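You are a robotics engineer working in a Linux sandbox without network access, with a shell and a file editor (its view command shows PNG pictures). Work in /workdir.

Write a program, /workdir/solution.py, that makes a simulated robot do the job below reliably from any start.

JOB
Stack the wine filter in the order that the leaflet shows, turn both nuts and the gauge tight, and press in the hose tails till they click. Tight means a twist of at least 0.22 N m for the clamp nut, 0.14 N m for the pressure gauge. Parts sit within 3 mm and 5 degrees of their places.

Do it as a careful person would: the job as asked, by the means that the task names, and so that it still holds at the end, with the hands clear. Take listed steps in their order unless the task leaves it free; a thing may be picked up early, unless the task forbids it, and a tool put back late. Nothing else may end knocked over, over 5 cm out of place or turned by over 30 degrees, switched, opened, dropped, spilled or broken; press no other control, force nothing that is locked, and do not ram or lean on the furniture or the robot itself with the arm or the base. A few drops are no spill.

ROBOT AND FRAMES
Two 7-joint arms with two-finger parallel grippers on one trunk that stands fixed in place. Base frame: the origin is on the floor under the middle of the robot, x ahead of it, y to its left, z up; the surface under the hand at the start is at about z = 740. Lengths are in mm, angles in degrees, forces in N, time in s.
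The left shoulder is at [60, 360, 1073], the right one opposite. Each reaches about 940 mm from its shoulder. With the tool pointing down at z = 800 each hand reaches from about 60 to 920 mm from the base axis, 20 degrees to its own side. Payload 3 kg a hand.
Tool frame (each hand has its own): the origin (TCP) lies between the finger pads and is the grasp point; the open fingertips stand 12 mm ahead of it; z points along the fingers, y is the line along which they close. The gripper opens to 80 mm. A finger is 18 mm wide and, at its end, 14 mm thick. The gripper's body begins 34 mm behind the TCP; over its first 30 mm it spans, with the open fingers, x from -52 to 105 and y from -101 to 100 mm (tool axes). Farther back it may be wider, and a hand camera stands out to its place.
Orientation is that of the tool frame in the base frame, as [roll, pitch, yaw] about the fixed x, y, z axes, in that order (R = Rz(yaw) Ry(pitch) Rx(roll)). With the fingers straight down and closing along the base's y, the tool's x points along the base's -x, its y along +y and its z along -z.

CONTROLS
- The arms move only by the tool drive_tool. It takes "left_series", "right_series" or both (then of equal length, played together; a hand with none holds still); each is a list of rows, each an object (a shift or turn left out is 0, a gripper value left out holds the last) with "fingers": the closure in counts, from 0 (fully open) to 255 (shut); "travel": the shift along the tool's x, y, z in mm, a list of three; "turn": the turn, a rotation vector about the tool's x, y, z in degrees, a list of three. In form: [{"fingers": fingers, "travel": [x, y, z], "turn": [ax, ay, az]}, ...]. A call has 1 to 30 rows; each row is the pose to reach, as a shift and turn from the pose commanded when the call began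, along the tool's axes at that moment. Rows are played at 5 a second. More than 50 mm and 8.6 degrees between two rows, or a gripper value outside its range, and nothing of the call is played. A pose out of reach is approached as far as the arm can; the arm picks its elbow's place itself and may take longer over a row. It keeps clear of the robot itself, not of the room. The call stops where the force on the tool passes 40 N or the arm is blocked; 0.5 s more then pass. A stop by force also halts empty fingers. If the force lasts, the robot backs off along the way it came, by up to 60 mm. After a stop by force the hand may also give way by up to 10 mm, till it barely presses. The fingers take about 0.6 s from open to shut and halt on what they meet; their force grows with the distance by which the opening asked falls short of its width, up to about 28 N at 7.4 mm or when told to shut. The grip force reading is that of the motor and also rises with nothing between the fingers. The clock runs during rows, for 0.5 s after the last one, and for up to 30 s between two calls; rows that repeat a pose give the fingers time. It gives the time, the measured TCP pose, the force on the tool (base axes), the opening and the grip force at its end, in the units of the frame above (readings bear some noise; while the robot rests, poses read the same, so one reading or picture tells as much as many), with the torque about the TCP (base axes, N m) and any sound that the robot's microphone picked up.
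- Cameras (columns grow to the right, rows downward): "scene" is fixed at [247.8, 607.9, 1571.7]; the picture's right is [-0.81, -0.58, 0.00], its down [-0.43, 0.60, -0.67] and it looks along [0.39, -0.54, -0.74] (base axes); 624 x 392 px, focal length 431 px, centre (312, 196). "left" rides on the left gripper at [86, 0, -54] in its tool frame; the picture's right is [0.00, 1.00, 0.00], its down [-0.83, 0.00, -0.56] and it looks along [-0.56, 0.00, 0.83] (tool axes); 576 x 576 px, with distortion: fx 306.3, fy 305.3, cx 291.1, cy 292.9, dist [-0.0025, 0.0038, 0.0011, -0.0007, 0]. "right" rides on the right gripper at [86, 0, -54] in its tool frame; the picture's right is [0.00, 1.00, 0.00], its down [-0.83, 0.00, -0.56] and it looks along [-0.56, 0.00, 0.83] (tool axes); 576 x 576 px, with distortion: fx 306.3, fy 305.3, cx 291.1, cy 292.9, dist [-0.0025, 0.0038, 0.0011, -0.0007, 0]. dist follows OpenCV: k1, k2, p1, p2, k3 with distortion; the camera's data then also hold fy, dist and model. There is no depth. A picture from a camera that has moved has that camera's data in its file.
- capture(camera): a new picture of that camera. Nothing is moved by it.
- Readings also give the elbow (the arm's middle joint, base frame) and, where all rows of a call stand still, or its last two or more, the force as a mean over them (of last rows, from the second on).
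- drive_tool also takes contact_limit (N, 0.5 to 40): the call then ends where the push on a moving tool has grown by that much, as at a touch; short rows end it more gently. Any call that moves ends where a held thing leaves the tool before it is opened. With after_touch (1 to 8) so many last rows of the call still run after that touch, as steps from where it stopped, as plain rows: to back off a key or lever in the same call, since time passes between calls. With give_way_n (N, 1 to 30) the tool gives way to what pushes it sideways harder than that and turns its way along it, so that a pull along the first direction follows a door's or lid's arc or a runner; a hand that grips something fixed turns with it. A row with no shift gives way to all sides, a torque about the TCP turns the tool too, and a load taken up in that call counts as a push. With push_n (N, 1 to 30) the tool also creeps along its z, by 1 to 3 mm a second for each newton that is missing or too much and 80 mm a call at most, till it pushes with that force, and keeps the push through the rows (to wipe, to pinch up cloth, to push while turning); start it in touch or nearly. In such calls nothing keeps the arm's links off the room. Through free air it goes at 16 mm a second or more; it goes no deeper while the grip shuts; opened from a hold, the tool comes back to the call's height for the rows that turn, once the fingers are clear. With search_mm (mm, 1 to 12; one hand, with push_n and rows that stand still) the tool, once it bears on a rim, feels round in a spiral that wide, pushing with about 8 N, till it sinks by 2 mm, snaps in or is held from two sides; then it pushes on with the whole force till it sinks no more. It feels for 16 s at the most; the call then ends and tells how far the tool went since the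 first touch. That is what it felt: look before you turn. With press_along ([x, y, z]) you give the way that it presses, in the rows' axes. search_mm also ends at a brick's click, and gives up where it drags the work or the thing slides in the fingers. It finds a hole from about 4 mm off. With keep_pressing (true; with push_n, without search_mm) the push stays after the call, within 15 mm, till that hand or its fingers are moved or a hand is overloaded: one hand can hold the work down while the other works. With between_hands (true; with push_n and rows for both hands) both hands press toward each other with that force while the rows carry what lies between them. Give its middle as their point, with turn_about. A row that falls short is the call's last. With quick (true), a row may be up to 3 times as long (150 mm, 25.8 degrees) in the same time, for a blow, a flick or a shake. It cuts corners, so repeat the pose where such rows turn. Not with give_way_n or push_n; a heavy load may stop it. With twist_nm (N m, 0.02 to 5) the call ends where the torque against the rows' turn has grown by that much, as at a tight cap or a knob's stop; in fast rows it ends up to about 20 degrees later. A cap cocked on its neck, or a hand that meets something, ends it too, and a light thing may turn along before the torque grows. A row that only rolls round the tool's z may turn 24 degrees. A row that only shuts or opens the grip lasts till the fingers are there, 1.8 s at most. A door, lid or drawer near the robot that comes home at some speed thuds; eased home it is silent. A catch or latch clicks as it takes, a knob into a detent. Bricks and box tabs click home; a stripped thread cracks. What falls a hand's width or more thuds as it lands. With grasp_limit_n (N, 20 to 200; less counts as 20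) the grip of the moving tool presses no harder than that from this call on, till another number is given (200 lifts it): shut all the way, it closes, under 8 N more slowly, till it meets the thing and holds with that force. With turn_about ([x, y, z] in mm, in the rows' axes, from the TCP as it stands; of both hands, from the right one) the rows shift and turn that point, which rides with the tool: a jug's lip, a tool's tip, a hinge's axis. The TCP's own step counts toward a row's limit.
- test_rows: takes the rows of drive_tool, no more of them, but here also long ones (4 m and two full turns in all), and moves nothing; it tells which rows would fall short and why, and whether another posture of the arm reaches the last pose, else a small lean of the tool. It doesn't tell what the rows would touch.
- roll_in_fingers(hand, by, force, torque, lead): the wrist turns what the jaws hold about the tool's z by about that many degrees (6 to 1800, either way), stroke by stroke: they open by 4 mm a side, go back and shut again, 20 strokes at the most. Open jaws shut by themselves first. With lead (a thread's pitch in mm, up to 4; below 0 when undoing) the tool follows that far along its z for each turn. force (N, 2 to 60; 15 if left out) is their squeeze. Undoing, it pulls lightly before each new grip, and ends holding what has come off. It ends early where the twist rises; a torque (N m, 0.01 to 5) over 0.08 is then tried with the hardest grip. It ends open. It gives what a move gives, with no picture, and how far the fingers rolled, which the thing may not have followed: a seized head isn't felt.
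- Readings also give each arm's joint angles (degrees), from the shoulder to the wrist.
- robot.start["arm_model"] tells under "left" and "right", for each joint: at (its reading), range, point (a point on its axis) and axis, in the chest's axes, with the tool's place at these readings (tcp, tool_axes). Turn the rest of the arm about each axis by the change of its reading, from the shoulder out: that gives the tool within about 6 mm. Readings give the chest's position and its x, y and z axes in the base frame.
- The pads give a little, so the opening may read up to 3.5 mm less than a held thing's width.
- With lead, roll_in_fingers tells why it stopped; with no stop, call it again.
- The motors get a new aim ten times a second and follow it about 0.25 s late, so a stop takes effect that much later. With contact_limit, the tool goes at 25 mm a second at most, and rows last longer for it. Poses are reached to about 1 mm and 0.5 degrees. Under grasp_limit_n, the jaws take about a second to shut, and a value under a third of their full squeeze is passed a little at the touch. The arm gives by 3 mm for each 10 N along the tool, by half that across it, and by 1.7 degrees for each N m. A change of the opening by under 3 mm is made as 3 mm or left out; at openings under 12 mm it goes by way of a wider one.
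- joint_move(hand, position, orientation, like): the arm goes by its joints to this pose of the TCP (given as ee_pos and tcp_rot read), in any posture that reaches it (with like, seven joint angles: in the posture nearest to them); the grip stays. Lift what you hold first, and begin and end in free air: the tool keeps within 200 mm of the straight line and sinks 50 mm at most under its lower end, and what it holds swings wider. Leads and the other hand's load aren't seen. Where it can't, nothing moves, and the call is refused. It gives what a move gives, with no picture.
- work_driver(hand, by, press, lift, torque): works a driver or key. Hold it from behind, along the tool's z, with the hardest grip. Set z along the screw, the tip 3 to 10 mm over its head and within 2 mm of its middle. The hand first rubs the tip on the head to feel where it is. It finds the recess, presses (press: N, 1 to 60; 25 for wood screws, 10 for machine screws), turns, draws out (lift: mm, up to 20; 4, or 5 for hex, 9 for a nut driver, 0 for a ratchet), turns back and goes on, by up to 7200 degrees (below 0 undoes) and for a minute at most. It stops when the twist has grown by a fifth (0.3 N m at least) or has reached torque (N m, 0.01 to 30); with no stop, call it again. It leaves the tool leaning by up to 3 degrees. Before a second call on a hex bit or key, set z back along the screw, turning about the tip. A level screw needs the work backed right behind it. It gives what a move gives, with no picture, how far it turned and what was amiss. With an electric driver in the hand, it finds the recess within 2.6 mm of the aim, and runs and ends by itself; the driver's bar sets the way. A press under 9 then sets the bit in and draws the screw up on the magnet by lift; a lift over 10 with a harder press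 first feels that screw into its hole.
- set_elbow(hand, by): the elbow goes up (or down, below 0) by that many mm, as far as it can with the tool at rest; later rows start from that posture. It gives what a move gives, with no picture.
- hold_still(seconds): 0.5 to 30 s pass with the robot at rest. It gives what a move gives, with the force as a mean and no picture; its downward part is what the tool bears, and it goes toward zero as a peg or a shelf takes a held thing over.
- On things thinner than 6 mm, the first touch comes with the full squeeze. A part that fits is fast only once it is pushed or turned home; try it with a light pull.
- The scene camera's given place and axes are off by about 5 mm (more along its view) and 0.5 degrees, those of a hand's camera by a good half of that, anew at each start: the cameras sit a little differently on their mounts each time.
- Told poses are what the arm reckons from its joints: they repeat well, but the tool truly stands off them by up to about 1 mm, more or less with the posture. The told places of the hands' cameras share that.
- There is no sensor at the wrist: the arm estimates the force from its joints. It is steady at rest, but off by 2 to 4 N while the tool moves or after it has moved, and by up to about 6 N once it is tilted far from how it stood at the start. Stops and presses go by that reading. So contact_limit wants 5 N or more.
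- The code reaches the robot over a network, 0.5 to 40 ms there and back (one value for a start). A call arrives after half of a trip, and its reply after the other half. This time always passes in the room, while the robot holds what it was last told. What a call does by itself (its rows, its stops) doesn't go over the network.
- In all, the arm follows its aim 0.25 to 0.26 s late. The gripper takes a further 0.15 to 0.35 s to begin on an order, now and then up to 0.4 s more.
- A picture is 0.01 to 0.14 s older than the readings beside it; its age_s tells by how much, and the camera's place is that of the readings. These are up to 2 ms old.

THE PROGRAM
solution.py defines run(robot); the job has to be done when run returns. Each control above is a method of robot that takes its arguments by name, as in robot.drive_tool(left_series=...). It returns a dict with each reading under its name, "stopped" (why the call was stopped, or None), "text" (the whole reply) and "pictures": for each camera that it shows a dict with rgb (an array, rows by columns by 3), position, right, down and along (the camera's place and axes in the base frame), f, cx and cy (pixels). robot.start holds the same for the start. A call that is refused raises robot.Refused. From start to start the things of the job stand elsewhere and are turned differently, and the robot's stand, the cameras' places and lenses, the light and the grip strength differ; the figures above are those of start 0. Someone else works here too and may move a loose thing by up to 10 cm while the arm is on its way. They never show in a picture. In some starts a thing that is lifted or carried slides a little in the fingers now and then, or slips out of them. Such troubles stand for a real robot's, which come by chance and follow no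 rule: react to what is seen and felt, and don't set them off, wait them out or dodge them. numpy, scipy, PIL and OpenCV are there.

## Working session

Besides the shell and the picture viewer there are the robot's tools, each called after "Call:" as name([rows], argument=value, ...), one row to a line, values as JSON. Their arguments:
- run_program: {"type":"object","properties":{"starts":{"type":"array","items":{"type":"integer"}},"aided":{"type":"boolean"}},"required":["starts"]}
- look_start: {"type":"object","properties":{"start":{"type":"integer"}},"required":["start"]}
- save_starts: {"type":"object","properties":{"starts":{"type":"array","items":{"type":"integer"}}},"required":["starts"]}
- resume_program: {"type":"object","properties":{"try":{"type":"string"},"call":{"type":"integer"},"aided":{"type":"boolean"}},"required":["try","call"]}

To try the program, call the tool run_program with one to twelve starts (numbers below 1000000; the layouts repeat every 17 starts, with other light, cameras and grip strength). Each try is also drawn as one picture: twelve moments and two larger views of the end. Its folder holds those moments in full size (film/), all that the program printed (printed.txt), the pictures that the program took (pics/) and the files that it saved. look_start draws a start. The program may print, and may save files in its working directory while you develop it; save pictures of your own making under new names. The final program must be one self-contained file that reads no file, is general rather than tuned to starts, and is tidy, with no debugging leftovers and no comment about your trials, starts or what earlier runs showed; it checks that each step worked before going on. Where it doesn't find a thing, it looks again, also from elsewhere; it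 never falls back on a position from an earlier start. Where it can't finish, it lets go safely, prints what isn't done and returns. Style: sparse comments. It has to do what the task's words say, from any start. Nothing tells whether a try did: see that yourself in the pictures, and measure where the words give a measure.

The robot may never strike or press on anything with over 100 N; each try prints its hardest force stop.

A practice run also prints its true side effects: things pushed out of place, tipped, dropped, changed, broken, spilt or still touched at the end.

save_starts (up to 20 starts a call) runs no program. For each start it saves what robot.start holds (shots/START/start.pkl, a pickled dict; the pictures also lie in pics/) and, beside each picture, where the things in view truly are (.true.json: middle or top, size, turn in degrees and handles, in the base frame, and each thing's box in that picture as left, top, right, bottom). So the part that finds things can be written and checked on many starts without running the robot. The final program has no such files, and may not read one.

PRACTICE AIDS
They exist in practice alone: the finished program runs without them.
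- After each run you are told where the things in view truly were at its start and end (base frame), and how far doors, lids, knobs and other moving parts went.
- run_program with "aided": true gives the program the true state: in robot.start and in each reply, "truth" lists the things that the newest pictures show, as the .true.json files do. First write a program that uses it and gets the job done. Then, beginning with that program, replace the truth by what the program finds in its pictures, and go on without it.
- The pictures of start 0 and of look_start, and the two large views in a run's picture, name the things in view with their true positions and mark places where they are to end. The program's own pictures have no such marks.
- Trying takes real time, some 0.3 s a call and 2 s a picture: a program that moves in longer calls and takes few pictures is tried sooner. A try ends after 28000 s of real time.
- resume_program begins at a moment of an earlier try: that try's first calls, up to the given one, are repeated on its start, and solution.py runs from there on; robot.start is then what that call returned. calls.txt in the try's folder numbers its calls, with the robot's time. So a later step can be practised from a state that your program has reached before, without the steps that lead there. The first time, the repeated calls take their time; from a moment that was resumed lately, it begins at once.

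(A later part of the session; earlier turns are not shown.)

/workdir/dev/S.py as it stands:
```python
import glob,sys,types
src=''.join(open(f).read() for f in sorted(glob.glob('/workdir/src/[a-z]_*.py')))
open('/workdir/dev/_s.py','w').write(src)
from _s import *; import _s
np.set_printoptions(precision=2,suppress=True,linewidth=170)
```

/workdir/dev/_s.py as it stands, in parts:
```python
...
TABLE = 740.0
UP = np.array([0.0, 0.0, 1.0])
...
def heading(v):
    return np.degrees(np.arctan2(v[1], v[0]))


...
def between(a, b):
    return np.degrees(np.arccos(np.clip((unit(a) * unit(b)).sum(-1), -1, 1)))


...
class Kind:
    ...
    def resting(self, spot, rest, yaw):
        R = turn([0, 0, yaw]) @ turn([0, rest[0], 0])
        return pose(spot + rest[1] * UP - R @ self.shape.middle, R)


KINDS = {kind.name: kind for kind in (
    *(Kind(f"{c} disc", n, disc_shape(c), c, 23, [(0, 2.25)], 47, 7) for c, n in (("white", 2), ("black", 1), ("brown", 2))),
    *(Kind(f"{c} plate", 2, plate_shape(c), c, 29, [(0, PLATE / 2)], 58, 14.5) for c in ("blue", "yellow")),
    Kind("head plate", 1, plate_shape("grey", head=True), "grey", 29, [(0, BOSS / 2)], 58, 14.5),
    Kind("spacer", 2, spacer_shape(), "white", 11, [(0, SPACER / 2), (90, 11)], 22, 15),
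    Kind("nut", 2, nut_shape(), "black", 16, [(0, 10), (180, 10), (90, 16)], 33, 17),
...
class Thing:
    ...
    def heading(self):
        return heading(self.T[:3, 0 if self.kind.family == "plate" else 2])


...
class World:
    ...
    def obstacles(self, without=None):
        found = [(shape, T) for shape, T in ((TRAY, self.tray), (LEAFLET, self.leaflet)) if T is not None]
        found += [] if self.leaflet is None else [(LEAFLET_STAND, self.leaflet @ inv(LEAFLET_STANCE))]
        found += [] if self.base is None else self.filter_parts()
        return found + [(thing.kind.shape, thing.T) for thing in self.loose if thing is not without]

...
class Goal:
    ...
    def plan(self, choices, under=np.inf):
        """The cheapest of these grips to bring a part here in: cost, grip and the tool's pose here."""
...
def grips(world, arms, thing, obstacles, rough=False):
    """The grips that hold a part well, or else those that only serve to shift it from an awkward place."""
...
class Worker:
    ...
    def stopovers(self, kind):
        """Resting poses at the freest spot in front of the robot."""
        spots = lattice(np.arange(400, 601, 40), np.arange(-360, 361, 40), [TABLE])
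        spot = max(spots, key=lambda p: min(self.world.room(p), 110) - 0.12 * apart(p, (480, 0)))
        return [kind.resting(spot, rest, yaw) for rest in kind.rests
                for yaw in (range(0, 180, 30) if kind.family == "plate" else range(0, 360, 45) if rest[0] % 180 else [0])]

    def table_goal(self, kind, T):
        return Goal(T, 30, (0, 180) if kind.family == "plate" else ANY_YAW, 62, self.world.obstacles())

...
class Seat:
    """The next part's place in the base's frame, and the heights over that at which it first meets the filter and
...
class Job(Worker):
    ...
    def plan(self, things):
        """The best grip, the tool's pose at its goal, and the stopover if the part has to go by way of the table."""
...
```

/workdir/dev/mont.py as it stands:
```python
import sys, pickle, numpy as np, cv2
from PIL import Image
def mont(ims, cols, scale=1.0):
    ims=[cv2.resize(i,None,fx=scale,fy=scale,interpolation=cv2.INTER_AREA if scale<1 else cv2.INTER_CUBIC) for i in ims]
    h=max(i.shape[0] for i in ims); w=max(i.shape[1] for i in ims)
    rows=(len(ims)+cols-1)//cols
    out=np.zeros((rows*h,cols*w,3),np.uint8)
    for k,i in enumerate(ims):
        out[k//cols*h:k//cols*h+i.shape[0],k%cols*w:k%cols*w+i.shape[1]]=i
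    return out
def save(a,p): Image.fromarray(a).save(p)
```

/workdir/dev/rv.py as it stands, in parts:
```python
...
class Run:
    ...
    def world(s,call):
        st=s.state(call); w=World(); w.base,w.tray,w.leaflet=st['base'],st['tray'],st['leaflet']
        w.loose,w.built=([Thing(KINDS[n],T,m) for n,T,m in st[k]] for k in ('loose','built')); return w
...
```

```bash
cd /workdir && cat dev/lg.sh dev/lr.sh && grep -n "PLAN gauge" runs/029_start155/log.txt | head -8 | cut -c1-420; grep -n "SETBACK" runs/029_start155/log.txt | head -4
```

```text
#!/bin/bash
# lg.sh run [all]
f=$(ls -d /workdir/runs/$1*|head -1)/log.txt
if [ -z "$2" ]; then grep -v '     \. ' $f | cut -c1-220; else sed -e 's/ q \[[^]]*\]//' -e 's/; the commanded pose.*got//' -e 's/stopped in row \([0-9]*\) ([a-z]* hand): the force on the tool changed by as much as was asked/TOUCH \1/' -e 's/\] \[[^]]*\] w/] w/' $f | cut -c1-250; fi
#!/bin/bash
# lr.sh run from to
f=$(ls -d /workdir/runs/$1*|head -1)/log.txt
awk -F'[][|]' -v a=$2 -v b=$3 '$2>=a && $2<=b' $f | sed -e 's/; the commanded pose.*measured one//' -e 's/(the readings.*stop)//' -e 's/stopped in row \([0-9]*\) ([a-z]* hand): the force on the tool changed by as much as was asked/TOUCH \1/' -e 's/\] \[[^]]*\] w/] w/' -e 's/  */ /g' -e 's/{}//' | cut -c1-${4:-200} | head -60
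571:[454|611] PLAN gauge 17.51 right [883.49 -77.45 772.  ]y-165.0l[  7.76 -28.98] {'width': 40.0, 'lift': 0.0, 'gap': 9.0, 'skew': 0.0, 'short': 0.0, 'aside': 0.0, 'opening': 58.0} [0. 0. 1.] None [662.97 149.16 885.82]y-60.0l[25.99 15.01] stopover None
576:[458|616] PLAN gauge 22.09 right [883.49 -77.45 772.  ]y0.0l[  0. -30.] {'width': 40.0, 'lift': 0.0, 'gap': 9.0, 'skew': 0.0, 'short': 0.0, 'aside': 0.0, 'opening': 58.0} [0. 0. 1.] None [662.97 149.16 885.82]y67.5l[ 27.73 -11.47] stopover None
594:[472|634] PLAN gauge 184.24 right [ 890.94 -118.1   756.2 ]y165.0l[ -9.58 -35.74] {'width': 40.0, 'lift': 0.0, 'gap': 9.0, 'skew': 0.0, 'short': 0.0, 'aside': 0.0, 'opening': 58.0} [0. 0. 1.] None [480.   -0.  756.2]y7.5l[-4.83 36.68] stopover [480.   0. 779.]y-0.0l[ 0. -0.]
612:[489|668] PLAN gauge 163.49 left [480.    0.  753.2]y-90.0l[0. 0.] {'width': 40.0, 'lift': 0.0, 'gap': 9.0, 'skew': 0.0, 'short': 0.0, 'aside': 0.0, 'opening': 58.0} [0. 0. 1.] None [ 400.  -120.   753.2]y-30.0l[ 0. -0.] stopover [ 400. -120.  779.]y-0.0l[ 0. -0.]
630:[506|707] PLAN gauge 163.42 left [ 400.  -120.   753.2]y-105.0l[0. 0.] {'width': 40.0, 'lift': 0.0, 'gap': 9.0, 'skew': 0.0, 'short': 0.0, 'aside': 0.0, 'opening': 58.0} [0. 0. 1.] None [480.   -0.  753.2]y-30.0l[ 0. -0.] stopover [480.   0. 779.]y-0.0l[ 0. -0.]
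647:[522|742] PLAN gauge 163.49 left [480.    0.  753.2]y-90.0l[0. 0.] {'width': 40.0, 'lift': 0.0, 'gap': 9.0, 'skew': 0.0, 'short': 0.0, 'aside': 0.0, 'opening': 58.0} [0. 0. 1.] None [ 400.  -120.   753.2]y-30.0l[ 0. -0.] stopover [ 400. -120.  779.]y-0.0l[ 0. -0.]
664:[538|775] PLAN gauge 163.42 left [ 400.  -120.   753.2]y-105.0l[0. 0.] {'width': 40.0, 'lift': 0.0, 'gap': 9.0, 'skew': 0.0, 'short': 0.0, 'aside': 0.0, 'opening': 58.0} [0. 0. 1.] None [480.   -0.  753.2]y-30.0l[ 0. -0.] stopover [480.   0. 779.]y-0.0l[ 0. -0.]
693:[561|818] PLAN gauge 163.49 left [480.    0.  753.2]y-90.0l[0. 0.] {'width': 40.0, 'lift': 0.0, 'gap': 9.0, 'skew': 0.0, 'short': 0.0, 'aside': 0.0, 'opening': 58.0} [0. 0. 1.] None [ 400.  -120.   753.2]y-30.0l[ 0. -0.] stopover [ 400. -120.  779.]y-0.0l[ 0. -0.]
583:[464|624] SETBACK the gauge has moved
681:[554|810] SETBACK the arms can't reach the gauge
778:[641|993] SETBACK the arms can't reach the gauge
875:[728|1178] SETBACK the arms can't reach the gauge
```

```bash
cd /workdir && cat src/e_arm.py
```

```text
# ---------------------------------------------------------------- the arms

DOWN = np.diag([-1.0, 1.0, -1.0])
UPPER_ARM, FOREARM, WRIST_OFFSET, WRIST_BACK = 326.6, 392.8, 88.0, 207.0
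CRUISE, STAND_OFF = TABLE + 215, 115.0


class Setback(Exception):
    """A step went wrong in a way that a fresh look and a new try may mend."""


def upright(yaw, tilt=0.0):
    """The tool pointing down, then tilted about its closing axis; a tilt above 0 raises the camera."""
    return turn([0, 0, yaw]) @ turn([0, tilt, 0]) @ DOWN


def closure(opening):
    return int(round(255 * (1 - np.clip(opening, 0, 80) / 80)))


def lean_and_yaw(T):
    lean = aligning(-UP, T[:3, 2])
    return turn_of(lean), heading(-(lean.T @ T[:3, 0]))


class Arm:
    def __init__(self, robot, side, readings):
        self.robot, self.side, self.readings = robot, side, readings
        self.sign = 1 if side == "left" else -1
        self.shoulder = np.array([60.0, 360.0 * self.sign, 1073.0])
        self.rest = pose((400, 520 * self.sign, 1060), upright(0))
        self.camera, self.heard, self.shunned, self.way_out = Camera(), "", [], None

    @property
    def T(self):
        R = Rotation.from_euler("xyz", self.read("tcp_rot"), degrees=True).as_matrix()
        return pose(self.read("ee_pos"), R)

    @property
    def opening(self):
        return self.read("gripper_width")

    @property
    def lowest(self):
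        """The height of the fingertips."""
        return carry(self.T, lattice((-9, 9), np.array([-1, 1]) * (self.opening / 2 + 7), [12]))[:, 2].min()

    def read(self, name):
        return self.readings[f"{self.side}_{name}"]

    def call(self, control, **arguments):
        try:
            reply = getattr(self.robot, control)(**arguments)
        except self.robot.Refused as refusal:
            raise Setback(f"{control} was refused: {refusal}")
        self.readings.update(reply)
        self.heard += str(reply.get("heard", ""))
        trace(self, control, arguments, reply)  #D
        return reply

    def look(self):
        picture = self.call("capture", camera=self.side)["pictures"][self.side]
        return View(picture, self.T, self.opening, self.camera)

    def posture(self, T):
        """With the elbow high: the wrist's centre, the elbow, the bend of the wrist and the roll from mid range."""
        z = T[..., :3, 2]
        back = T[..., :3, 3] - WRIST_BACK * z
        forearm = back - self.shoulder - 300 * UP
        for _ in range(3):
            out = square_to(forearm, z)
            wrist = back - WRIST_OFFSET * out
            span, line = norm(wrist - self.shoulder)[..., None], unit(wrist - self.shoulder)
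            along, high = (UPPER_ARM ** 2 - FOREARM ** 2 + span ** 2) / (2 * span), square_to(UP, line)
            elbow = self.shoulder + along * line + np.sqrt(np.maximum(UPPER_ARM ** 2 - along ** 2, 0)) * high
            forearm = unit(wrist - elbow)
            forearm = forearm - 0.215 * square_to(high, forearm)
        roll = heading([-(out * T[..., :3, i]).sum(-1) for i in (0, 1)])
        return wrist, elbow, between(forearm, z), wrap(roll + 45 * self.sign)

    def strain(self, T):
        """How awkward poses are; infinite where out of reach."""
        wrist, _, bend, roll = self.posture(T)
        span, reach = norm(wrist - self.shoulder), np.interp(bend, (20, 35), (725, 716))
        fits = (280 < span) & (span < reach) & (abs(roll) < 155) & (8 < bend) & (bend < 150)
        cost = 6 * np.exp((span - 716) / 8) + 6 * np.exp((abs(roll) - 155) / 8) + 8 * np.exp((8 - bend) / 7) + abs(roll) / 90
        return np.where(fits, cost, np.inf)[()]

    def distaste(self, T):
        """A cost for poses like those that have gone wrong before."""
        return sum(60 * np.exp(-norm(turn_of(inv(other) @ T)) / 15) for other in self.shunned if apart(T[:3, 3], other[:3, 3]) < 100)

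    def sweep(self, start, goal):
        """Poses from start to goal, a row apart, that roll the hand the way round that its joint allows."""
        (lean0, yaw0), (lean1, yaw1) = lean_and_yaw(start), lean_and_yaw(goal)
        swing = wrap(yaw1 - yaw0)
        if abs(swing) > 25:
            roll = self.sign * (self.read("joint angles")[6] + 45)
            likely = self.posture(goal)[3] - roll + wrap(heading(goal[:3, 3] - self.shoulder) - heading(start[:3, 3] - self.shoulder))
            swing = likely + wrap(swing - likely)
        shift = goal[:3, 3] - start[:3, 3]
        count = int(max(norm(shift) / 47, np.hypot(swing, 1.3 * norm(lean1 - lean0)) / 8)) + 1
        while True:
            poses = [pose(start[:3, 3] + u * shift, turn(lean0 + u * (lean1 - lean0)) @ upright(yaw0 + u * swing))
                     for u in np.linspace(0, 1, count + 1)]
            if all(norm(turn_of(inv(a) @ b)) < 8.3 for a, b in zip(poses, poses[1:])):
                return poses[1:]
            count += 1

    def rows(self, start, poses):
        steps = [inv(start) @ T for T in poses]
        return [{"travel": step[:3, 3].tolist(), "turn": turn_of(step).tolist()} for step in steps]

    def drive(self, poses, opening=None, **how):
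        """Plays the poses, from where the tool is; returns why it was stopped, if it was."""
        start = self.T
        while poses:
            count = next((i for i, T in enumerate(poses[:30]) if norm(turn_of(inv(start) @ T)) > 170), 30)
            rows = self.rows(start, poses[:count])
            if opening is not None:
                rows[0]["fingers"] = closure(opening)
            stopped = self.call("drive_tool", **{f"{self.side}_series": rows}, **how)["stopped"]
            if stopped:
                return stopped
            start, poses = poses[:count][-1], poses[count:]

    def path(self, *goals):
        poses = [self.T]
        for goal in goals:
            poses += self.sweep(poses[-1], goal)
        return poses[1:]

    def is_at(self, goal):
        miss = inv(goal) @ self.T
        return norm(miss[:3, 3]) < 6 and norm(turn_of(miss)) < 3

    def move(self, *goals, wait=0, **how):
        stopped = self.drive(self.path(*goals) + [goals[-1]] * wait, **how)
        if stopped:
            raise Setback(f"the {self.side} arm was stopped: {stopped}")

    def shift(self, d, wait=0):
        self.move(shifted(self.T, d), wait=wait)

    def lower(self, depth, limit, slow_first=0.0, slow_last=6.0, up=UP):
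        """Goes down till it touches, slowly at both ends of the way; returns why it was stopped, if it was."""
        depths = [0.0]
        while depths[-1] < depth:
            spare = depth - slow_last - depths[-1] if depths[-1] >= slow_first else 0
            depths.append(min(depths[-1] + np.clip(spare, 1.6, 40), depth))
        return self.drive([shifted(self.T, -d * up) for d in depths[1:]], contact_limit=limit)

    def home_in(self, goal, point=(0, 0, 0)):
        """Brings a point of the tool down to within 2.5 mm over its place at the goal, taking out what the
        joints' friction leaves over."""
        self.move(shifted(goal, 8 * UP), wait=1)
        for height in (5, 2.5, 1, 0, 2, 0.5, 0):
            self.shift((carry(goal, point) + height * UP - carry(self.T, point)) * (0.7, 0.7, 1), wait=1)
            if height < 3 and apart(carry(goal, point), carry(self.T, point)) < 0.3:
                break

    def grip(self, opening, slowly=False):
        steps = np.arange(self.opening, opening, -3.5)[1:] if slowly else []
        self.call("drive_tool", **{f"{self.side}_series": [{"fingers": closure(width)} for width in (*steps, opening)]})

    @property
    def twisted(self):
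        return abs(self.read("joint angles")[2]) > 45

    def untwist(self):
        """Goes to the rest pose by the joints, into the plain posture with the elbow high."""
        like = [-self.sign * heading(self.rest[:3, 3] - self.shoulder), -30, 0, 140, 0, 70, self.sign * self.posture(self.rest)[3] - 45]
        self.call("joint_move", hand=self.side, position=self.rest[:3, 3].tolist(), like=[float(angle) for angle in like],
                  orientation=Rotation.from_matrix(self.rest[:3, :3]).as_euler("xyz", degrees=True).tolist())

    def can_reach(self, *goals):
        poses = self.path(*goals)
        poses = poses[::-(len(poses) // 30 + 1)][::-1]
        return "every row is in reach" in self.call("test_rows", **{f"{self.side}_series": self.rows(self.T, poses)})["text"]


# ---------------------------------------------------------------- planning

TILTS = (0, -10, 10, -20, 20, -30, 30, -37, 37, -45, 45, -49, 49, -53, 53, -60, 60)
HAND_MARGINS = np.r_[np.tile(np.interp(FINGER.points[:, 2], (-18, 8), (2, 0.5)), 2), np.interp(PALM.points[:, 2], (-160, -110), (10, 2))]


def crowding(arm, T, opening, obstacles):
    """How near the arm comes to things at this pose; infinite if it would touch one."""
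    wrist, elbow = arm.posture(T)[:2]
    joints = np.r_[np.linspace(wrist, elbow, 7)[:4], [(wrist + T[:3, 3] - WRIST_BACK * T[:3, 2]) / 2]]
    points = np.vstack([carry(at, shape.points) for shape, at in hand_parts(T, opening)] + [joints])
    margins = np.r_[HAND_MARGINS, np.full(len(joints), 78.0)]
    spares = [(points[:, 2] - margins)[2 * len(FINGER.points):].min() - TABLE]
    for shape, at in obstacles:
        middle = carry(at, shape.middle)
        if norm(middle - T[:3, 3]) < shape.radius + 420:
            near = np.flatnonzero(((points - middle) ** 2).sum(1) < (shape.radius + margins + 15) ** 2)
            if len(near):
                spares.append((shape.distance(carry(inv(at), points[near])) - margins[near]).min())
        if min(spares) < 0:
            return np.inf
    return 10 * np.exp(-np.array(spares) / 3.5).sum()


def cheapest(options, *extras, under=np.inf):
    """The best of (cost, item) pairs when each extra(item), which is dear to work out, is added to the cost."""
    best = (under, None)
    for cost, item in sorted(options, key=lambda option: option[0]):
        if cost >= best[0]:
            break
        for extra in extras:
            cost += extra(item) if cost < best[0] else 0
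        if cost < best[0]:
            best = (cost, item)
    return best


def easiest(grips, under=np.inf):
    return cheapest([(grip.cost, grip) for grip in grips], lambda grip: grip.strain, lambda grip: grip.crowding, under=under)


class Goal:
    """Where a part is to be let go: its pose, the height over that from which it is lowered, the turns about its
    axis that will do, and how far the tool may slant."""

    def __init__(self, T, hover, yaws, slant, obstacles):
        self.poses = np.array([T @ flat((0, 0, 0), yaw) for yaw in yaws])
        self.T, self.hover, self.slant, self.obstacles, self.known = T, hover, slant, obstacles, {}

    def placing(self, arm, held, width):
        """The cost and the tool's pose of the best way to bring a part here that is held like this."""
        if len(self.poses) > 2:
            held = held @ flat((0, 0, 0), heading(held[1, :2]) - 90 if abs(held[1, 2]) < 0.7 else heading(held[2, :2]))
        key = (arm, *np.round(held[:3, :3].ravel() * 12), *np.round(held[:3, 3] / 2))
            T = self.poses @ inv(held)
            tips = lattice((-9, 9), (-width / 2 - 14, width / 2 + 14), [12]) @ T[:, 2, :3].T + T[:, 2, 3]
            T = T[(between(T[:, :3, 2], -UP) <= self.slant) & (tips.min(0) > TABLE)]
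            outlook = between(T[:, :3, 2], -UP) / 8 + 2 + 2 * T[:, 0, 0] + 25 * np.maximum(-T[:, 2, 0] - 0.3, 0)
            costs = arm.strain(T) + arm.strain(pose(self.hover * UP) @ T) / 2 + outlook
            self.known[key] = cheapest(zip(costs, T), arm.distaste, lambda T: crowding(arm, T, width + 8, self.obstacles),
                                       lambda T: crowding(arm, shifted(T, 16 * UP), width + 8, self.obstacles) / 4)

    def plan(self, choices, under=np.inf):
        """The cheapest of these grips to bring a part here in: cost, grip and the tool's pose here."""
        def placed(grip):
            return self.placing(grip.arm, grip.held(grip.T, grip.thing.T), grip.width)

        cost, grip = cheapest([(grip.cost, grip) for grip in choices],
                              lambda grip: grip.strain, lambda grip: placed(grip)[0], lambda grip: grip.crowding, under=under)
        return cost, grip, grip and placed(grip)[1]


class Grip:
    """An arm's way to take a part. The hold is a spot on the part, its width there and the height of what is under
    the fingertips. The tool may stand higher, skew to the part, short of the spot, or aside with the jaws wide.
    With a shove, the jaws stay open and roll the part along by that much."""

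    def __init__(self, arm, thing, obstacles, hold, yaw, tilt, lift, gap, skew=0, short=0, aside=0, shove=None):
        self.arm, self.thing, self.obstacles, (self.spot, self.width, self.under) = arm, thing, obstacles, hold
        self.yaw, self.tilt, self.lift, self.gap = yaw, tilt, lift, gap
        self.skew, self.short, self.aside, self.shove = skew, short, aside, shove
        self.cost = abs(tilt) / 8 + 1.8 * lift + 9 - gap + abs(skew) / 2 + short + 8 * abs(aside)
        self.cost += 6 * (self.width != thing.kind.width)
        self.T = self.opening = self.away = None

    def aim(self, thing):
        """Sets the tool's pose and its opening for the part as it has been measured."""
        yaw = self.yaw + self.skew + wrap(thing.heading - self.thing.heading, 180) * self.thing.points
        R, p = upright(yaw, self.tilt), carry(thing.T, self.spot)
        sides = (carry(thing.T, thing.kind.shape.points) - p) @ R[:, 1] if self.skew else (-self.width / 2, self.width / 2)
        needed = np.ptp(sides) + 2 * self.gap
        self.opening = 80 if self.aside else min(needed, 80)
        p = p + R[:, 1] * (max(sides) + min(sides) + self.aside * (80 - needed)) / 2 + self.short * np.sign(self.tilt) * way(yaw)
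        p[2] = max(p[2], self.under + 1.2 + 12 * abs(R[2, 2]) + 9 * abs(R[2, 0])) + self.lift
        self.T = pose(p, R)

    def held(self, tool, T):
        """The part's pose in the tool's frame once the fingers have pushed it straight and to their middle."""
        held = inv(tool) @ T
        axis = held[:3, 2]
        straight = aligning(axis, axis * ((1, 0, 1) if abs(axis[1]) < 0.7 else (0, 1, 0))) @ held[:3, :3]
        return pose(carry(held, self.spot) * (1, 0, 1) - straight @ self.spot, straight)

    @cached_property
    def strain(self):
        self.aim(self.thing)
        return self.arm.strain(self.T) + self.arm.distaste(self.T) + (0 if self.shove is None else self.grazing())

    def grazing(self):
        """A cost that is high if the finger behind the part would hardly catch it."""
        fingers = np.vstack([carry(at, shape.points) for shape, at in hand_parts(self.T, self.opening)[:2]])
        ahead = (fingers - self.thing.middle) @ unit(self.shove)
        swept = (fingers - np.outer(ahead, unit(self.shove)))[ahead < 0]
        caught = (self.thing.kind.shape.distance(carry(inv(self.thing.T), swept)) < 0).sum()
        return 300 / caught if caught > 5 else np.inf

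    @cached_property
    def crowding(self):
        """How near other things are to the hand, whether it comes from above or along its fingers."""
        poses = [self.T] + ([] if self.shove is None else [shifted(self.T, u * self.shove) for u in (0.5, 1)])

        def worst(shifts, opening):
            return max(crowding(self.arm, shifted(T, d), opening, self.obstacles) for T in poses for d in shifts)

        there = worst([0], self.opening)
        if there == np.inf:
            return np.inf
        coming, self.away = cheapest([(0, UP), (3, -self.T[:3, 2])], lambda away: worst(np.outer((30, 65, STAND_OFF), away), self.opening))
        return coming + max(there, worst([0], self.width - 2))


def grips(world, arms, thing, obstacles, rough=False):
    """The grips that hold a part well, or else those that only serve to shift it from an awkward place."""
    kind, slope, floor = thing.kind, between(thing.T[:3, 2], UP), world.floor(thing.middle, thing.kind)
    every_way, lengthwise = np.arange(0, 360, 15), thing.heading + np.array([0, 180])
    hold, fits = ((0, 0, kind.grip), kind.width, floor), [(0, 9), (0, 4), (4.5, 7), (4.5, 4)]
    if kind.family == "disc":
        under = TABLE + TRAY_TOP if floor == TABLE + POST_TOP else floor
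        ways = [((*hold[:2], under), lattice(every_way, TILTS[:5]), fits[:2])] * (not rough)
    elif kind.family == "plate":
        ways = [(hold, lattice(np.add.outer(lengthwise, (-FACE_ANGLE, FACE_ANGLE)).ravel(), TILTS[:7]), fits),
                (((0, 0, BOSS), 23.8, floor + HEAD), lattice(every_way, TILTS[:5]), fits[:2] * (kind.name == "head plate"))] * (not rough)
    elif not rough:
        angles = lattice(lengthwise if thing.points else every_way, TILTS).tolist()
        ways = [(hold, angles + [(lengthwise[0], slope), (lengthwise[1], -slope)] * int(5 < slope < 45), fits)]
    elif thing.points:
        offsets = lattice((0, -12, 12, -24, 24), (0, 6), (0, -1, 1))
        ways = [(((0, 0, kind.core), *hold[1:]), lattice(lengthwise, TILTS), [(*fit, *offset) for fit in fits[1::2] for offset in offsets]),
                ((kind.shape.middle, kind.shape.hi[2], floor), lattice(lengthwise + 90, TILTS), fits)]
    else:
        ways = [(hold, lattice(every_way, TILTS), [(*fit, 0, 0, aside) for fit in fits[1::2] for aside in (-1, 1)])]
    return [Grip(arm, thing, obstacles, hold, *angle, *fit)
            for hold, angles, fits in ways for angle in angles for fit in fits for arm in arms]


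def shoves(world, arms, thing, obstacles, shove):
    """The ways to roll a round part that lies on its side."""
    hold = (0, 0, thing.kind.core), thing.kind.width, world.floor(thing.middle, thing.kind)
    ways = lattice((thing.heading, thing.heading + 180), TILTS, (1, 5), [4], (0, -18, 18, -36, 36, -45, 45), (0, 6, 12), (0, -1, 1))
    return [Grip(arm, thing, obstacles, hold, *how, shove) for how in ways for arm in arms]
```

```bash
cd /workdir && dev/lr.sh 029_start155 454 490 230; grep -n "gauge" src/b_kit.py | head
```

```text
[454|611] . l drive 1 [662.7 215.7 955.2]y-22.3l[-0.22 -0.02] F [ 1.3 0. -0.9] w 48.70 0.00 q [ -8 21 23 110 -10 51 -2] 
[454|611] PLAN gauge 17.51 right [883.49 -77.45 772. ]y-165.0l[ 7.76 -28.98] {'width': 40.0, 'lift': 0.0, 'gap': 9.0, 'skew': 0.0, 'short': 0.0, 'aside': 0.0, 'opening': 58.0} [0. 0. 1.] None [662.97 149.16 885.82]y-60.0l[25.99 15
[455|615] . l drive 11 [ 401.8 519.8 1061.1]y-0.3l[0.3 0.1] F [ 1.7 -1.2 0.1] w 48.70 0.10 q [-30 -30 5 150 2 60 -27] 
[456|615] . r test_ 23 [ 400.4 -519.6 1061.4]y0.3l[ 0.1 -0.1] F [-0.3 -0.8 -0.9] w 49.30 0.10 q [-22 -30 -3 150 -2 60 -24] {'right hand would fall short': 'row 9, 10, 11, 12, 13 (row 9: the arm is stretched; short by 52.0 mm and 2
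[457|616] . r joint 1 {'position': [400.0, -520.0, 1060.0], 'like': [-25.20112364547507, -30.0, 0.0, 140.0, 0.0, 70.0, -25.201123645475064], 'orientation': [180.0, 0.0, 180.0]} [ 400.5 -520.2 1060.1]y0.2l[ 0.1 -0.1] F [ 0. -2.2 -1
[458|616] . r test_ 23 [ 400.5 -520.2 1060.1]y0.2l[ 0.1 -0.1] F [ 0. -2.2 -1. ] w 49.30 0.10 q [-30 -30 4 150 3 60 -28] {'right hand would fall short': 'row 9, 10, 11, 12, 13 (row 9: the arm is stretched; short by 51.0 mm and 210.
[458|616] PLAN gauge 22.09 right [883.49 -77.45 772. ]y0.0l[ 0. -30.] {'width': 40.0, 'lift': 0.0, 'gap': 9.0, 'skew': 0.0, 'short': 0.0, 'aside': 0.0, 'opening': 58.0} [0. 0. 1.] None [662.97 149.16 885.82]y67.5l[ 27.73 -11.47] s
[459|616] . r test_ 18 [ 400.5 -520.2 1060.1]y0.2l[ 0.1 -0.1] F [ 0. -2.2 -1. ] w 49.30 0.10 q [-30 -30 4 150 3 60 -28] {'every row is in reach': ''}
[460|616] . r test_ 18 [ 400.5 -520.2 1060.1]y0.2l[ 0.1 -0.1] F [ 0. -2.2 -1. ] w 49.30 0.10 q [-30 -30 4 150 3 60 -28] {'every row is in reach': ''}
[461|622] . r drive 20 70 [884.2 -79.2 885.4]y-0.2l[ -0.21 -30. ] F [-0.4 0.3 -2.1] w 58.30 0.00 q [ 14 65 11 54 -31 36 37] 
[463|624] . r drive 4 70 [882.9 -77.3 813.8]y-0.1l[ -0.16 -30. ] F [ 0.1 0.4 -1.3] w 58.30 0.00 q [ 15 74 9 48 -31 33 38] 
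[464|624] sized gauge [883.43 -77.39 759.85] slope 0.39 [0.94 0.02]
[464|624] laid [883.51 -77.38 759.59] [0.92 0.02]
[464|624] SETBACK the gauge has moved
[465|625] . r drive 2 [884.8 -79.2 885.7]y-0.2l[ -0.21 -30. ] F [ 0. 0.5 -2.4] w 58.30 0.00 q [ 12 65 14 53 -34 37 38] 
[466|626] . r drive 2 [884.8 -79.8 954.5]y-0.2l[ -0.21 -29.9 ] F [-0.7 0.2 -0.4] w 58.30 0.00 q [ 12 59 15 54 -32 42 36] 
[467|626] . r test_ 8 [884.8 -79.8 954.5]y-0.2l[ -0.21 -29.9 ] F [-0.7 0.2 -0.4] w 58.30 0.00 q [ 12 59 15 54 -32 42 36] {'every row is in reach': ''}
[468|629] . r drive 11 0 [787.2 -10. 961.1]y-34.7l[ -8.57 -12.19] F [ 0.5 -2.1 -1.5] w 80.00 0.00 q [ 23 55 11 53 -24 68 72] 
[470|629] . r test_ 14 [787.2 -10. 961.1]y-34.7l[ -8.57 -12.19] F [ 0.5 -2.1 -1.5] w 80.00 0.00 q [ 23 55 11 53 -24 68 72] {'every row is in reach': ''}
[471|634] . r drive 17 0 [ 807.3 -167.9 960.7]y50.0l[11.72 -9.83] F [-0.2 -0.7 1.2] w 80.00 0.00 q [-13 46 36 79 -20 50 -28] 
[472|634] world: leaflet [879. 252. 744.]r[ -1.57 -59.99 -2.72] tray [ 698.17 -185.19 739.1 ]r[-0.02 0.02 0.29]
[472|634] red tail [777.94 -16.34 750.8 ] 90 0.78
[472|634] green tail [ 667.93 -350.92 750.8 ] 90 0.75
[472|634] gauge [ 890.94 -118.1 759.5 ] 180 0.74
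[472|634] PLAN gauge 184.24 right [ 890.94 -118.1 756.2 ]y165.0l[ -9.58 -35.74] {'width': 40.0, 'lift': 0.0, 'gap': 9.0, 'skew': 0.0, 'short': 0.0, 'aside': 0.0, 'opening': 58.0} [0. 0. 1.] None [480. -0. 756.2]y7.5l[-4.83 36.68] 
[473|634] . r test_ 27 [ 807.3 -167.9 960.7]y50.0l[11.72 -9.83] F [-0.2 -0.7 1.2] w 80.00 0.00 q [-13 46 36 79 -20 50 -28] {'every row is in reach': ''}
[474|634] . r test_ 19 [ 807.3 -167.9 960.7]y50.0l[11.72 -9.83] F [-0.2 -0.7 1.2] w 80.00 0.00 q [-13 46 36 79 -20 50 -28] {'every row is in reach': ''}
[475|649] . r drive 21 70 [ 890.6 -118.3 871. ]y165.0l[ -9.7 -35.6] F [-0.4 -0.1 -2.1] w 58.00 0.10 q [ 4 67 26 56 -66 41 -112] 
[477|651] . r drive 4 70 [ 888.9 -116.3 798.2]y165.0l[ -9.67 -35.51] F [-0.1 0.8 -0.6] w 58.00 0.00 q [ 6 76 23 49 -68 38 -110] 
[478|651] sized gauge [ 888.41 -115.83 759.34] slope 179.42 [0.65 0.81]
[478|651] laid [ 888.45 -115.87 759.45] [0.65 0.78]
[479|652] . r drive 2 [ 888.4 -115.2 779.9]y164.9l[ -9.55 -35.95] F [-0.4 2.2 -1.3] w 58.00 0.10 q [ 7 78 23 46 -68 37 -109] 
[480|653] . r drive 3 {'contact_limit': 8} [ 888.2 -116.3 756.1]y164.9l[ -9.55 -35.95] F [ 1.2 0.8 -0.8] w 58.00 0.10 q [ 8 83 22 42 -67 36 -110] 
[481|655] . r drive 1 255 [ 888.2 -116.3 756.1]y164.9l[ -9.55 -35.95] F [ 1.4 0.9 -0.7] w 39.10 28.90 q [ 8 83 22 42 -67 36 -110] 
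[482|655] . r test_ 16 [ 888.2 -116.3 756.1]y164.9l[ -9.55 -35.95] F [ 1.4 0.9 -0.7] w 39.10 28.90 q [ 8 83 22 42 -67 36 -110] {'every row is in reach': ''}
[483|662] . r drive 30 [479.6 0.3 872.4]y7.5l[-4.68 36.7 ] F [ 0.5 -2.2 -1.1] w 39.10 29.10 q [ 9 39 30 98 0 80 32] 
[484|663] . r drive 5 [480.2 0.2 790.8]y7.5l[-4.68 36.7 ] F [ 1.2 -1.6 -1.6] w 39.10 29.20 q [12 48 27 96 -3 73 31] 
[485|663] in hand [-0.66 -0.39 -0.49] [-0.01 0.41 -0.05] 0.74 0.74
[486|664] . r drive 2 [479. -0.1 767.9]y7.4l[-5.1 36.45] F [ 1.9 -2.4 -1.5] w 39.10 28.90 q [13 50 26 96 -3 71 31] 
[487|666] . r drive 8 {'contact_limit': 7} [480. -0.2 757.2]y7.4l[-5.1 36.45] F [ 1.1 -2.4 -1.1] w 39.10 28.90 q [13 51 26 95 -4 70 31] 
[488|667] . r drive 1 102 [480. -0.2 757.2]y7.4l[-5.1 36.45] F [ 1.1 -2.4 -0.5] w 48.10 0.10 q [13 51 26 95 -4 70 31] 
[489|668] . r drive 2 [479.7 -0.7 807.1]y7.3l[-4.92 36.37] F [ 1. -1.3 -2.6] w 48.10 0.00 q [11 46 29 97 -3 74 32] 
[489|668] PLAN gauge 163.49 left [480. 0. 753.2]y-90.0l[0. 0.] {'width': 40.0, 'lift': 0.0, 'gap': 9.0, 'skew': 0.0, 'short': 0.0, 'aside': 0.0, 'opening': 58.0} [0. 0. 1.] None [ 400. -120. 753.2]y-30.0l[ 0. -0.] stopover [ 400. 
[490|686] . r drive 17 [ 401.2 -519.8 1059.3]y0.3l[0.1 0.1] F [ 0.9 -0.3 -0.1] w 48.10 0.00 q [-24 -30 -1 150 0 60 -25] 
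89:def gauge_shape():
158:    Kind("gauge", 1, gauge_shape(), "black white", 20, [(0, 19.5), (180, 19.5), (90, 20)], 40, 32),
```

```bash
cd /workdir && cat src/b_kit.py
```

```text
# ---------------------------------------------------------------- the kit

ROD_SPAN, ROD_TOP = 65.0, 139.0
DECK, FIRST_TOP, PORT_TOP = 17.3, 31.8, 30.7
DECK_X, DECK_Y = (-89.5, 44.7), (-94.0, 94.0)
PORTS = {"red tail": (-65.0, 52.0), "green tail": (-65.0, -52.0)}
WAIST, TIP = 29.0, 12.0
FACE_ANGLE = np.degrees(np.arcsin((WAIST - TIP) / ROD_SPAN))
PITCH, PLATE, RECESS, RECESS_RADIUS, GROOVES = 15.0, 14.8, 4.5, 24.5, (7.47, 13.5, 19.5)
HEAD, BOSS, SPACER, SPIGOT, STEM = 14.3, 25.7, 15.8, 11.3, 9.0
TRAY_X, TRAY_Y, TRAY_TOP = (-120.5, 120.5), (-105.8, 105.8), 5.0
POSTS, POST_TOP = ((-86.5, -70), (-86.5, 0), (-86.5, 70), (-23.5, -35), (-23.5, 35)), 17.0
SOCKETS, SOCKET_TOP = ((96.8, -75), (96.8, 0), (96.8, 75)), 21.3


def lozenge(z0, z1, paint, bore=0.0, across=False):
    s, c = np.sin(np.radians(FACE_ANGLE)), np.cos(np.radians(FACE_ANGLE))

    def side(x, y):
        x, y = (np.abs(y), np.abs(x)) if across else (np.abs(x), np.abs(y))
        along, rho = x * c - y * s, np.hypot(x, y)
        d = np.where(along < 0, rho - WAIST, np.where(along > ROD_SPAN * c, np.hypot(x - ROD_SPAN, y) - TIP,
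                                                      x * s + y * c - WAIST))
        return np.maximum(d, bore - rho) if bore else d
    half = (WAIST, ROD_SPAN + TIP) if across else (ROD_SPAN + TIP, WAIST)
    return Prism(side, (-half[0], -half[1], z0), (*half, z1), paint)


def turned_shape(*sections):
    shape = Shape()
    for r, z0, z1, paint, weight in sections:
        shape.solids.append(cylinder(r, z0, z1, paint))
        shape.flank(r, z0, z1, weight=weight)
    return shape


def disc_shape(paint):
    shape = Shape(cylinder(23.5, 0, 4.5, paint))
    shape.ring(23.5, 4.3, n=64)
    shape.ring(23.5, 0.2, n=64, weight=1.2)
    return shape.finish(4)


def plate_shape(paint, head=False):
    top = HEAD if head else PLATE
    if head:
        shape = Shape(lozenge(0, top, paint), cylinder(11.9, 0, BOSS, paint))
        shape.spots.append(cylinder(5.3, BOSS - 1, BOSS, "hole"))
        shape.ring(11.9, BOSS, n=30)
        shape.ring(5.3, BOSS, n=20)
        shape.flank(11.9, top, BOSS)
    else:
        shape = Shape(lozenge(0, top - RECESS, paint), lozenge(top - RECESS, top, paint, RECESS_RADIUS))
        shape.ring(RECESS_RADIUS, top, weight=0.5)
        for r in GROOVES:
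            shape.ring(r, top - RECESS + 0.3, n=30, dark=True)
    a = np.radians(np.r_[np.array([0.3, 0.9]) * FACE_ANGLE, np.full(12, FACE_ANGLE), np.linspace(26, 83, 5)])
    u = np.r_[0, 0, np.linspace(0.04, 0.96, 12), np.ones(5)]
    r = WAIST + u * (TIP - WAIST)
    for z, weight in ((top, 1.0), (0.2, 0.6)):
        for mirror in lattice((1, -1), (1, -1), (1,)):
            shape.curve(np.c_[u * ROD_SPAN + r * np.sin(a), r * np.cos(a), np.full(len(a), z)] * mirror,
                        np.c_[np.cos(a), -np.sin(a), np.zeros(len(a))] * mirror, weight)
        for x in (-ROD_SPAN, ROD_SPAN):
            shape.ring(4.45, z, (x, 0), 16)
    return shape.finish(5)


def spacer_shape():
    shape = turned_shape((11, 0, SPACER, "white", 1))
    shape.spots.append(cylinder(4.3, 0, SPACER, "hole"))
    for z in (0.65, SPACER - 0.2):
        shape.ring(11, z)
        shape.ring(4.55, z, n=24)
    return shape.finish(2.2)


def nut_shape():
    shape = turned_shape((8.4, 0, 8.5, "brass", 1), (16, 8.5, 20, "black", 0.5))
    shape.spots.append(cylinder(4.5, 0, 20, "hole"))
    shape.ring(16, 19.8, weight=0.6)
    shape.ring(16, 8.8, weight=0.6)
    shape.ring(4.8, 20, n=24)
    shape.ring(8.4, 0, n=24)
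    shape.ring(4.3, 0, n=16)
    return shape.finish(3)


def gauge_shape():
    shape = turned_shape((4.65, 0, STEM, "brass", 1), (8, STEM, 19, "brass", 0.4), (19.85, 19, 39, "black", 1))
    shape.spots.append(cylinder(18, 38, 39, "white"))
    shape.ring(19.85, 19.6, n=48)
    shape.ring(19.85, 37.9, n=48, weight=0.6)
    shape.ring(17.55, 39.2, n=48)
    shape.ring(3.7, 0, n=12)
    return shape.finish(3.5)


def tail_shape(paint):
    shape = turned_shape((5.6, 0, SPIGOT, "steel", 1), (10.8, SPIGOT, 29, paint, 1), (4.8, 29, 50, "steel", 0.7))
    shape.ring(10.8, SPIGOT + 0.4, weight=0.7)
    shape.ring(10.8, 28.5)
    shape.ring(4.9, 0, n=14)
    shape.ring(4.25, 50, n=28)
    for z in (29, 36, 43):
        shape.ring(5.45, z, n=20, weight=0.45)
    return shape.finish(2.5)


def base_shape():
    shape = Shape(block(DECK_X, DECK_Y, (0, DECK)), lozenge(DECK, FIRST_TOP - RECESS, "grey", across=True),
                  lozenge(DECK, FIRST_TOP, "grey", RECESS_RADIUS, across=True))
    shape.rectangle(DECK_X, DECK_Y, DECK + 0.3, weight=0.5)
    for r in GROOVES:
        shape.ring(r, FIRST_TOP - RECESS + 0.3, n=30, dark=True)
    for paint, port, y in zip(("red", "green"), PORTS.values(), (ROD_SPAN, -ROD_SPAN)):
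        shape.solids += [cylinder(11.85, DECK, PORT_TOP, "steel", port), cylinder(4, DECK, ROD_TOP, "steel", (0, y))]
        shape.spots.append(cylinder(17.5, DECK - 1, DECK + 0.3, paint, port))
        shape.ring(17.75, DECK + 0.3, port)
        shape.ring(11.85, PORT_TOP - 0.4, port, 30, weight=0.5)
        shape.ring(5.9, PORT_TOP - 0.4, port, 20, weight=0.5)
        shape.flank(3.95, FIRST_TOP + 3, ROD_TOP - 2, (0, y), 0.6)
    return shape.finish(6)


def tray_shape():
    shape = Shape(block(TRAY_X, TRAY_Y, (0, TRAY_TOP), "slate"), *(cylinder(15, 0, POST_TOP, "slate", p) for p in POSTS))
    shape.rectangle(TRAY_X, TRAY_Y, TRAY_TOP, n=40)
    for p in SOCKETS:
        shape.solids.append(cylinder(11.75, 0, SOCKET_TOP, "slate", p))
        shape.ring(11.75, SOCKET_TOP, p, 20, weight=0.5)
        shape.ring(5.7, SOCKET_TOP, p, 20)
    return shape.finish(10)


class Kind:
    """A sort of part: its shape, its main colour and that patch's radius, the ways in which it can rest (tilt of
    its axis, height of its middle), and the width and height at which it is gripped."""

    def __init__(self, name, count, shape, paints, patch, rests, width=0, grip=0):
        self.name, self.count, self.shape, self.paints, self.patch = name, count, shape, paints.split(), patch
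        self.rests, self.width, self.grip = rests, width, grip
        self.family = name.split()[-1]
        widest = max(shape.solids, key=lambda solid: solid.hi[0])
        self.core = (widest.lo[2] + widest.hi[2]) / 2

    def resting(self, spot, rest, yaw):
        R = turn([0, 0, yaw]) @ turn([0, rest[0], 0])
        return pose(spot + rest[1] * UP - R @ self.shape.middle, R)


KINDS = {kind.name: kind for kind in (
    *(Kind(f"{c} disc", n, disc_shape(c), c, 23, [(0, 2.25)], 47, 7) for c, n in (("white", 2), ("black", 1), ("brown", 2))),
    *(Kind(f"{c} plate", 2, plate_shape(c), c, 29, [(0, PLATE / 2)], 58, 14.5) for c in ("blue", "yellow")),
    Kind("head plate", 1, plate_shape("grey", head=True), "grey", 29, [(0, BOSS / 2)], 58, 14.5),
    Kind("spacer", 2, spacer_shape(), "white", 11, [(0, SPACER / 2), (90, 11)], 22, 15),
    Kind("nut", 2, nut_shape(), "black", 16, [(0, 10), (180, 10), (90, 16)], 33, 17),
    Kind("gauge", 1, gauge_shape(), "black white", 20, [(0, 19.5), (180, 19.5), (90, 20)], 40, 32),
    *(Kind(f"{c} tail", 1, tail_shape(c), c, 10, [(90, 10.8), (0, 25)], 21.6, 26) for c in ("red", "green")))}
BASE, TRAY = base_shape(), tray_shape()
RODS = Shape(*(solid for solid in BASE.solids if solid.hi[2] == ROD_TOP))
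TRAY_KIND = Kind("tray", 1, TRAY, "slate", 100, [(0, SOCKET_TOP / 2)])

# The leaflet's x runs up the page and its y to the page's left, from the middle of its lower edge.
LEAFLET = Shape(block((0, 297), (-210, 210), (-4, 0), "steel"))
LEAFLET.rectangle((0, 297), (-210, 210), 0, n=40)
LEAFLET.finish(15)
LEAFLET_STANCE = pose((0, 0, 4), turn([0, -60, 0]))
LEAFLET_STAND = Shape(block((0, 190), (-205, 205), (0, 2)), block((100, 185), (-125, 125), (0, 170))).finish(50)

FINGER = Shape(block((-9, 9), (0, 14), (-8, 12)), block((-10, 10), (5, 19), (-18, -8)),
               block((-11, 11), (10, 26), (-34, -18))).finish(4)
PALM = Shape(block((-20, 20), (-101, 101), (-112, -34)), block((-52, -32), (-16, 16), (-83, -46)),
             block((75, 104), (-12, 12), (-76, -48)), block((100, 112), (-12, 12), (-85, -60)),
             block((20, 55), (-6, 6), (-102, -80)), block((55, 85), (-6, 6), (-90, -68)),
             block((-32, 32), (-95, 105), (-150, -112)), cylinder(46, -260, -112, "grey")).finish(7)
MOUNT = pose((86, 0, -54), turn([0, -34.15, 0]) @ turn([0, 0, 90]))


def hand_parts(tool, opening):
    return [(FINGER, tool @ flat((0, s * opening / 2, 0), 90 - 90 * s)) for s in (1, -1)] + [(PALM, tool)]
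```

```bash
cd /workdir && cat dev/m.py | head -30; ls runs/029_start155 | head -30; ls runs/029_start155/ | grep -n "v4[67]" | head; cat dev/h3.py; cat dev/rv.py
```

```text
import sys,glob,re; sys.path.insert(0,'/workdir/dev')
from mont import *
d=glob.glob(f'/workdir/runs/{sys.argv[1]}*')[0]; pat=sys.argv[2] if len(sys.argv)>2 else ''; sc=float(sys.argv[3]) if len(sys.argv)>3 else 0.8
fs=[f for f in sorted(glob.glob(d+'/v*.jpg')) if re.search(pat,f.split('/')[-1])]
save(mont([np.array(Image.open(f)) for f in fs[-30:]],min(len(fs),int(1900/480/sc)),sc),'/workdir/view/a.png'); print(len(fs))
calls.txt
film
film.png
log.txt
pics
printed.txt
solution.py
state_104.pkl
state_135.pkl
state_159.pkl
state_187.pkl
state_214.pkl
state_245.pkl
state_268.pkl
state_298.pkl
state_325.pkl
state_349.pkl
state_377.pkl
state_409.pkl
state_453.pkl
state_50.pkl
state_82.pkl
v001_33_cal.jpg
v002_33_cal.jpg
v003_33_cal.jpg
v004_33_cal.jpg
v005_33_cal.jpg
v006_50_cal.jpg
v007_50_cal.jpg
v008_50_cal.jpg
from rv import *
import time,_s
_s._log=sys.stdout
class R: start={}
L=pickle.load(open('layouts.pkl','rb'))
for k in map(int,sys.argv[1:]):
    st=L[k]; j=Job(R); w=j.world; w.base,w.tray,w.leaflet=st['base'],st['tray'],st['leaflet']
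    w.loose=[Thing(KINDS[n],T,m) for n,T,m in st['loose'] if 'tail' in n]
    for n in LEAFLET_ORDER[:15]: w.built.append(Thing(KINDS[n],Seat(w,KINDS[n]).T))
    for n in LEAFLET_ORDER[15:]:
        j.kind=KINDS[n]; j.seat=Seat(w,j.kind); t=[t for t in w.loose if t.kind is j.kind]; t0=time.time()
        print(k,end=' '); j.plan(t); print('     ',round(time.time()-t0),'s')
        w.loose.remove(t[0]); w.built.append(Thing(j.kind,j.seat.T))
import sys,re,glob,json,pickle; sys.path.insert(0,'/workdir/dev')
from S import *
from PIL import Image
class Run:
    def __init__(s,name):
        s.d=glob.glob(f'/workdir/runs/{name}*')[0]; s.log=open(s.d+'/log.txt').read().splitlines()
        s.states={int(re.search(r'state_(\d+)',f).group(1)):f for f in glob.glob(s.d+'/state_*.pkl')}
    def state(s,call):
        k=max([c for c in s.states if c<=call] or [min(s.states)]); return pickle.load(open(s.states[k],'rb'))
    def world(s,call):
        st=s.state(call); w=World(); w.base,w.tray,w.leaflet=st['base'],st['tray'],st['leaflet']
        w.loose,w.built=([Thing(KINDS[n],T,m) for n,T,m in st[k]] for k in ('loose','built')); return w
    def view(s,call):
        caps=[int(l.split()[0]) for l in open(s.d+'/calls.txt') if 'capture' in l]
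        f=sorted((f for f in glob.glob(f'{s.d}/pics/*.png') if '/000_' not in f),key=lambda f:int(f.split('/')[-1].split('_')[0]))[caps.index(call)]; side=f[:-4].split('_')[-1]; p=json.load(open(f[:-4]+'.json')); p['rgb']=np.array(Image.open(f).convert('RGB'))
        for l in s.log:
            m=re.match(r'\[(\d+)\|\d+\]     \. (.) .*?\[([-\d. ]+)\]y([-\d.]+)l\[([-\d. ]+)\].* w ([-\d.]+)',l)
            if m and int(m.group(1))<=call and m.group(2)==side[0]: last=m
        tool=pose(np.array(last.group(3).split(),float),turn(np.r_[np.array(last.group(5).split(),float),0])@upright(float(last.group(4))))
        c=Camera(); c.mount,c.table=s.state(call)['cams'][side=='right']
        return View(p,tool,float(last.group(6)),c)
def crop(view,items,size=600,blockers=()):
    uvs=[view.project(carry(T,view.visible_edges(sh,T,list(blockers))[:,:3])) for sh,T in items]
    uv=np.vstack(uvs); c=(uv.min(0)+uv.max(0))/2; k=size/((uv.max(0)-uv.min(0)).max()+30)
    M=np.array([[-k,0,size/2+k*c[0]],[0,-k,size/2+k*c[1]]]); im=cv2.warpAffine((255*(view.rgb/255.)**0.7).astype(np.uint8),M,(size,size),flags=cv2.INTER_CUBIC)
    for i,u in enumerate(uvs):
        for q in u@M[:,:2].T+M[:,2]: cv2.circle(im,(int(q[0]*16),int(q[1]*16)),16,[(255,0,255),(0,255,255),(255,255,0)][i%3],-1,cv2.LINE_AA,4)
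    return im
def out(ims,cols=3,name='a'):
    ims=list(ims); ims+= [np.zeros_like(ims[0])]*(-len(ims)%cols)
    Image.fromarray(np.vstack([np.hstack(ims[i:i+cols]) for i in range(0,len(ims),cols)])).save(f'/workdir/view/{name}.png')
```

```bash
cd /workdir && python dev/m.py 029_start155 '_(46[0-9]|47[0-9]|48[0-9])_' 0.9; cat > dev/h5.py <<'EOF'
from rv import *
import time,_s
_s._log=sys.stdout
class R: start={}
r=Run('029_start155'); w=r.world(455); j=Job(R); j.world=w
j.kind=KINDS['gauge']; j.seat=Seat(w,j.kind)
w.loose=[t for t in w.loose if t.kind is not j.kind]
goal=j.goal(); obstacles=w.obstacles()
for T in j.stopovers(j.kind):
    c=goal.plan(grips(w,j.arms,Thing(j.kind,T),obstacles))
    th=Thing(j.kind,j.kind.resting(np.array([480,0,TABLE]),(180,19.5),0))
    f=j.table_goal(j.kind,T).plan(grips(w,j.arms,th,obstacles))
    print(T[:3,3].round(),round(between(T[:3,2],UP)),round(heading(T[:3,2])),'second',round(c[0],1),c[1] and (c[1].tilt,c[1].yaw),'first',round(f[0],1),f[1] and (f[1].tilt,f[1].yaw))
EOF
cd dev && cat S.py | head -12 && python h5.py
```

```text
3
import glob,sys,types
src=''.join(open(f).read() for f in sorted(glob.glob('/workdir/src/[a-z]_*.py')))
open('/workdir/dev/_s.py','w').write(src)
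from _s import *; import _s
np.set_printoptions(precision=2,suppress=True,linewidth=170)
[480.   0. 740.] 0 0 second 2.0 (0, 270) first inf None
[480.   0. 779.] 180 0 second inf None first 3.9 (0, 90)
[460.   0. 760.] 90 0 second 21.9 (-30.0, 180.0) first inf None
[466. -14. 760.] 90 45 second 28.9 (45.0, 45.0) first inf None
[480. -20. 760.] 90 90 second 22.9 (-30.0, 270.0) first inf None
[494. -14. 760.] 90 135 second 25.5 (49.0, 135.0) first inf None
[500.  -0. 760.] 90 180 second 25.0 (49.0, 180.0) first inf None
[494.  14. 760.] 90 -135 second 24.9 (49.0, -135.0) first inf None
[480.  20. 760.] 90 -90 second 22.5 (-30.0, 89.99999999999999) first inf None
[466.  14. 760.] 90 -45 second 25.3 (49.0, -45.000000000000014) first inf None
```

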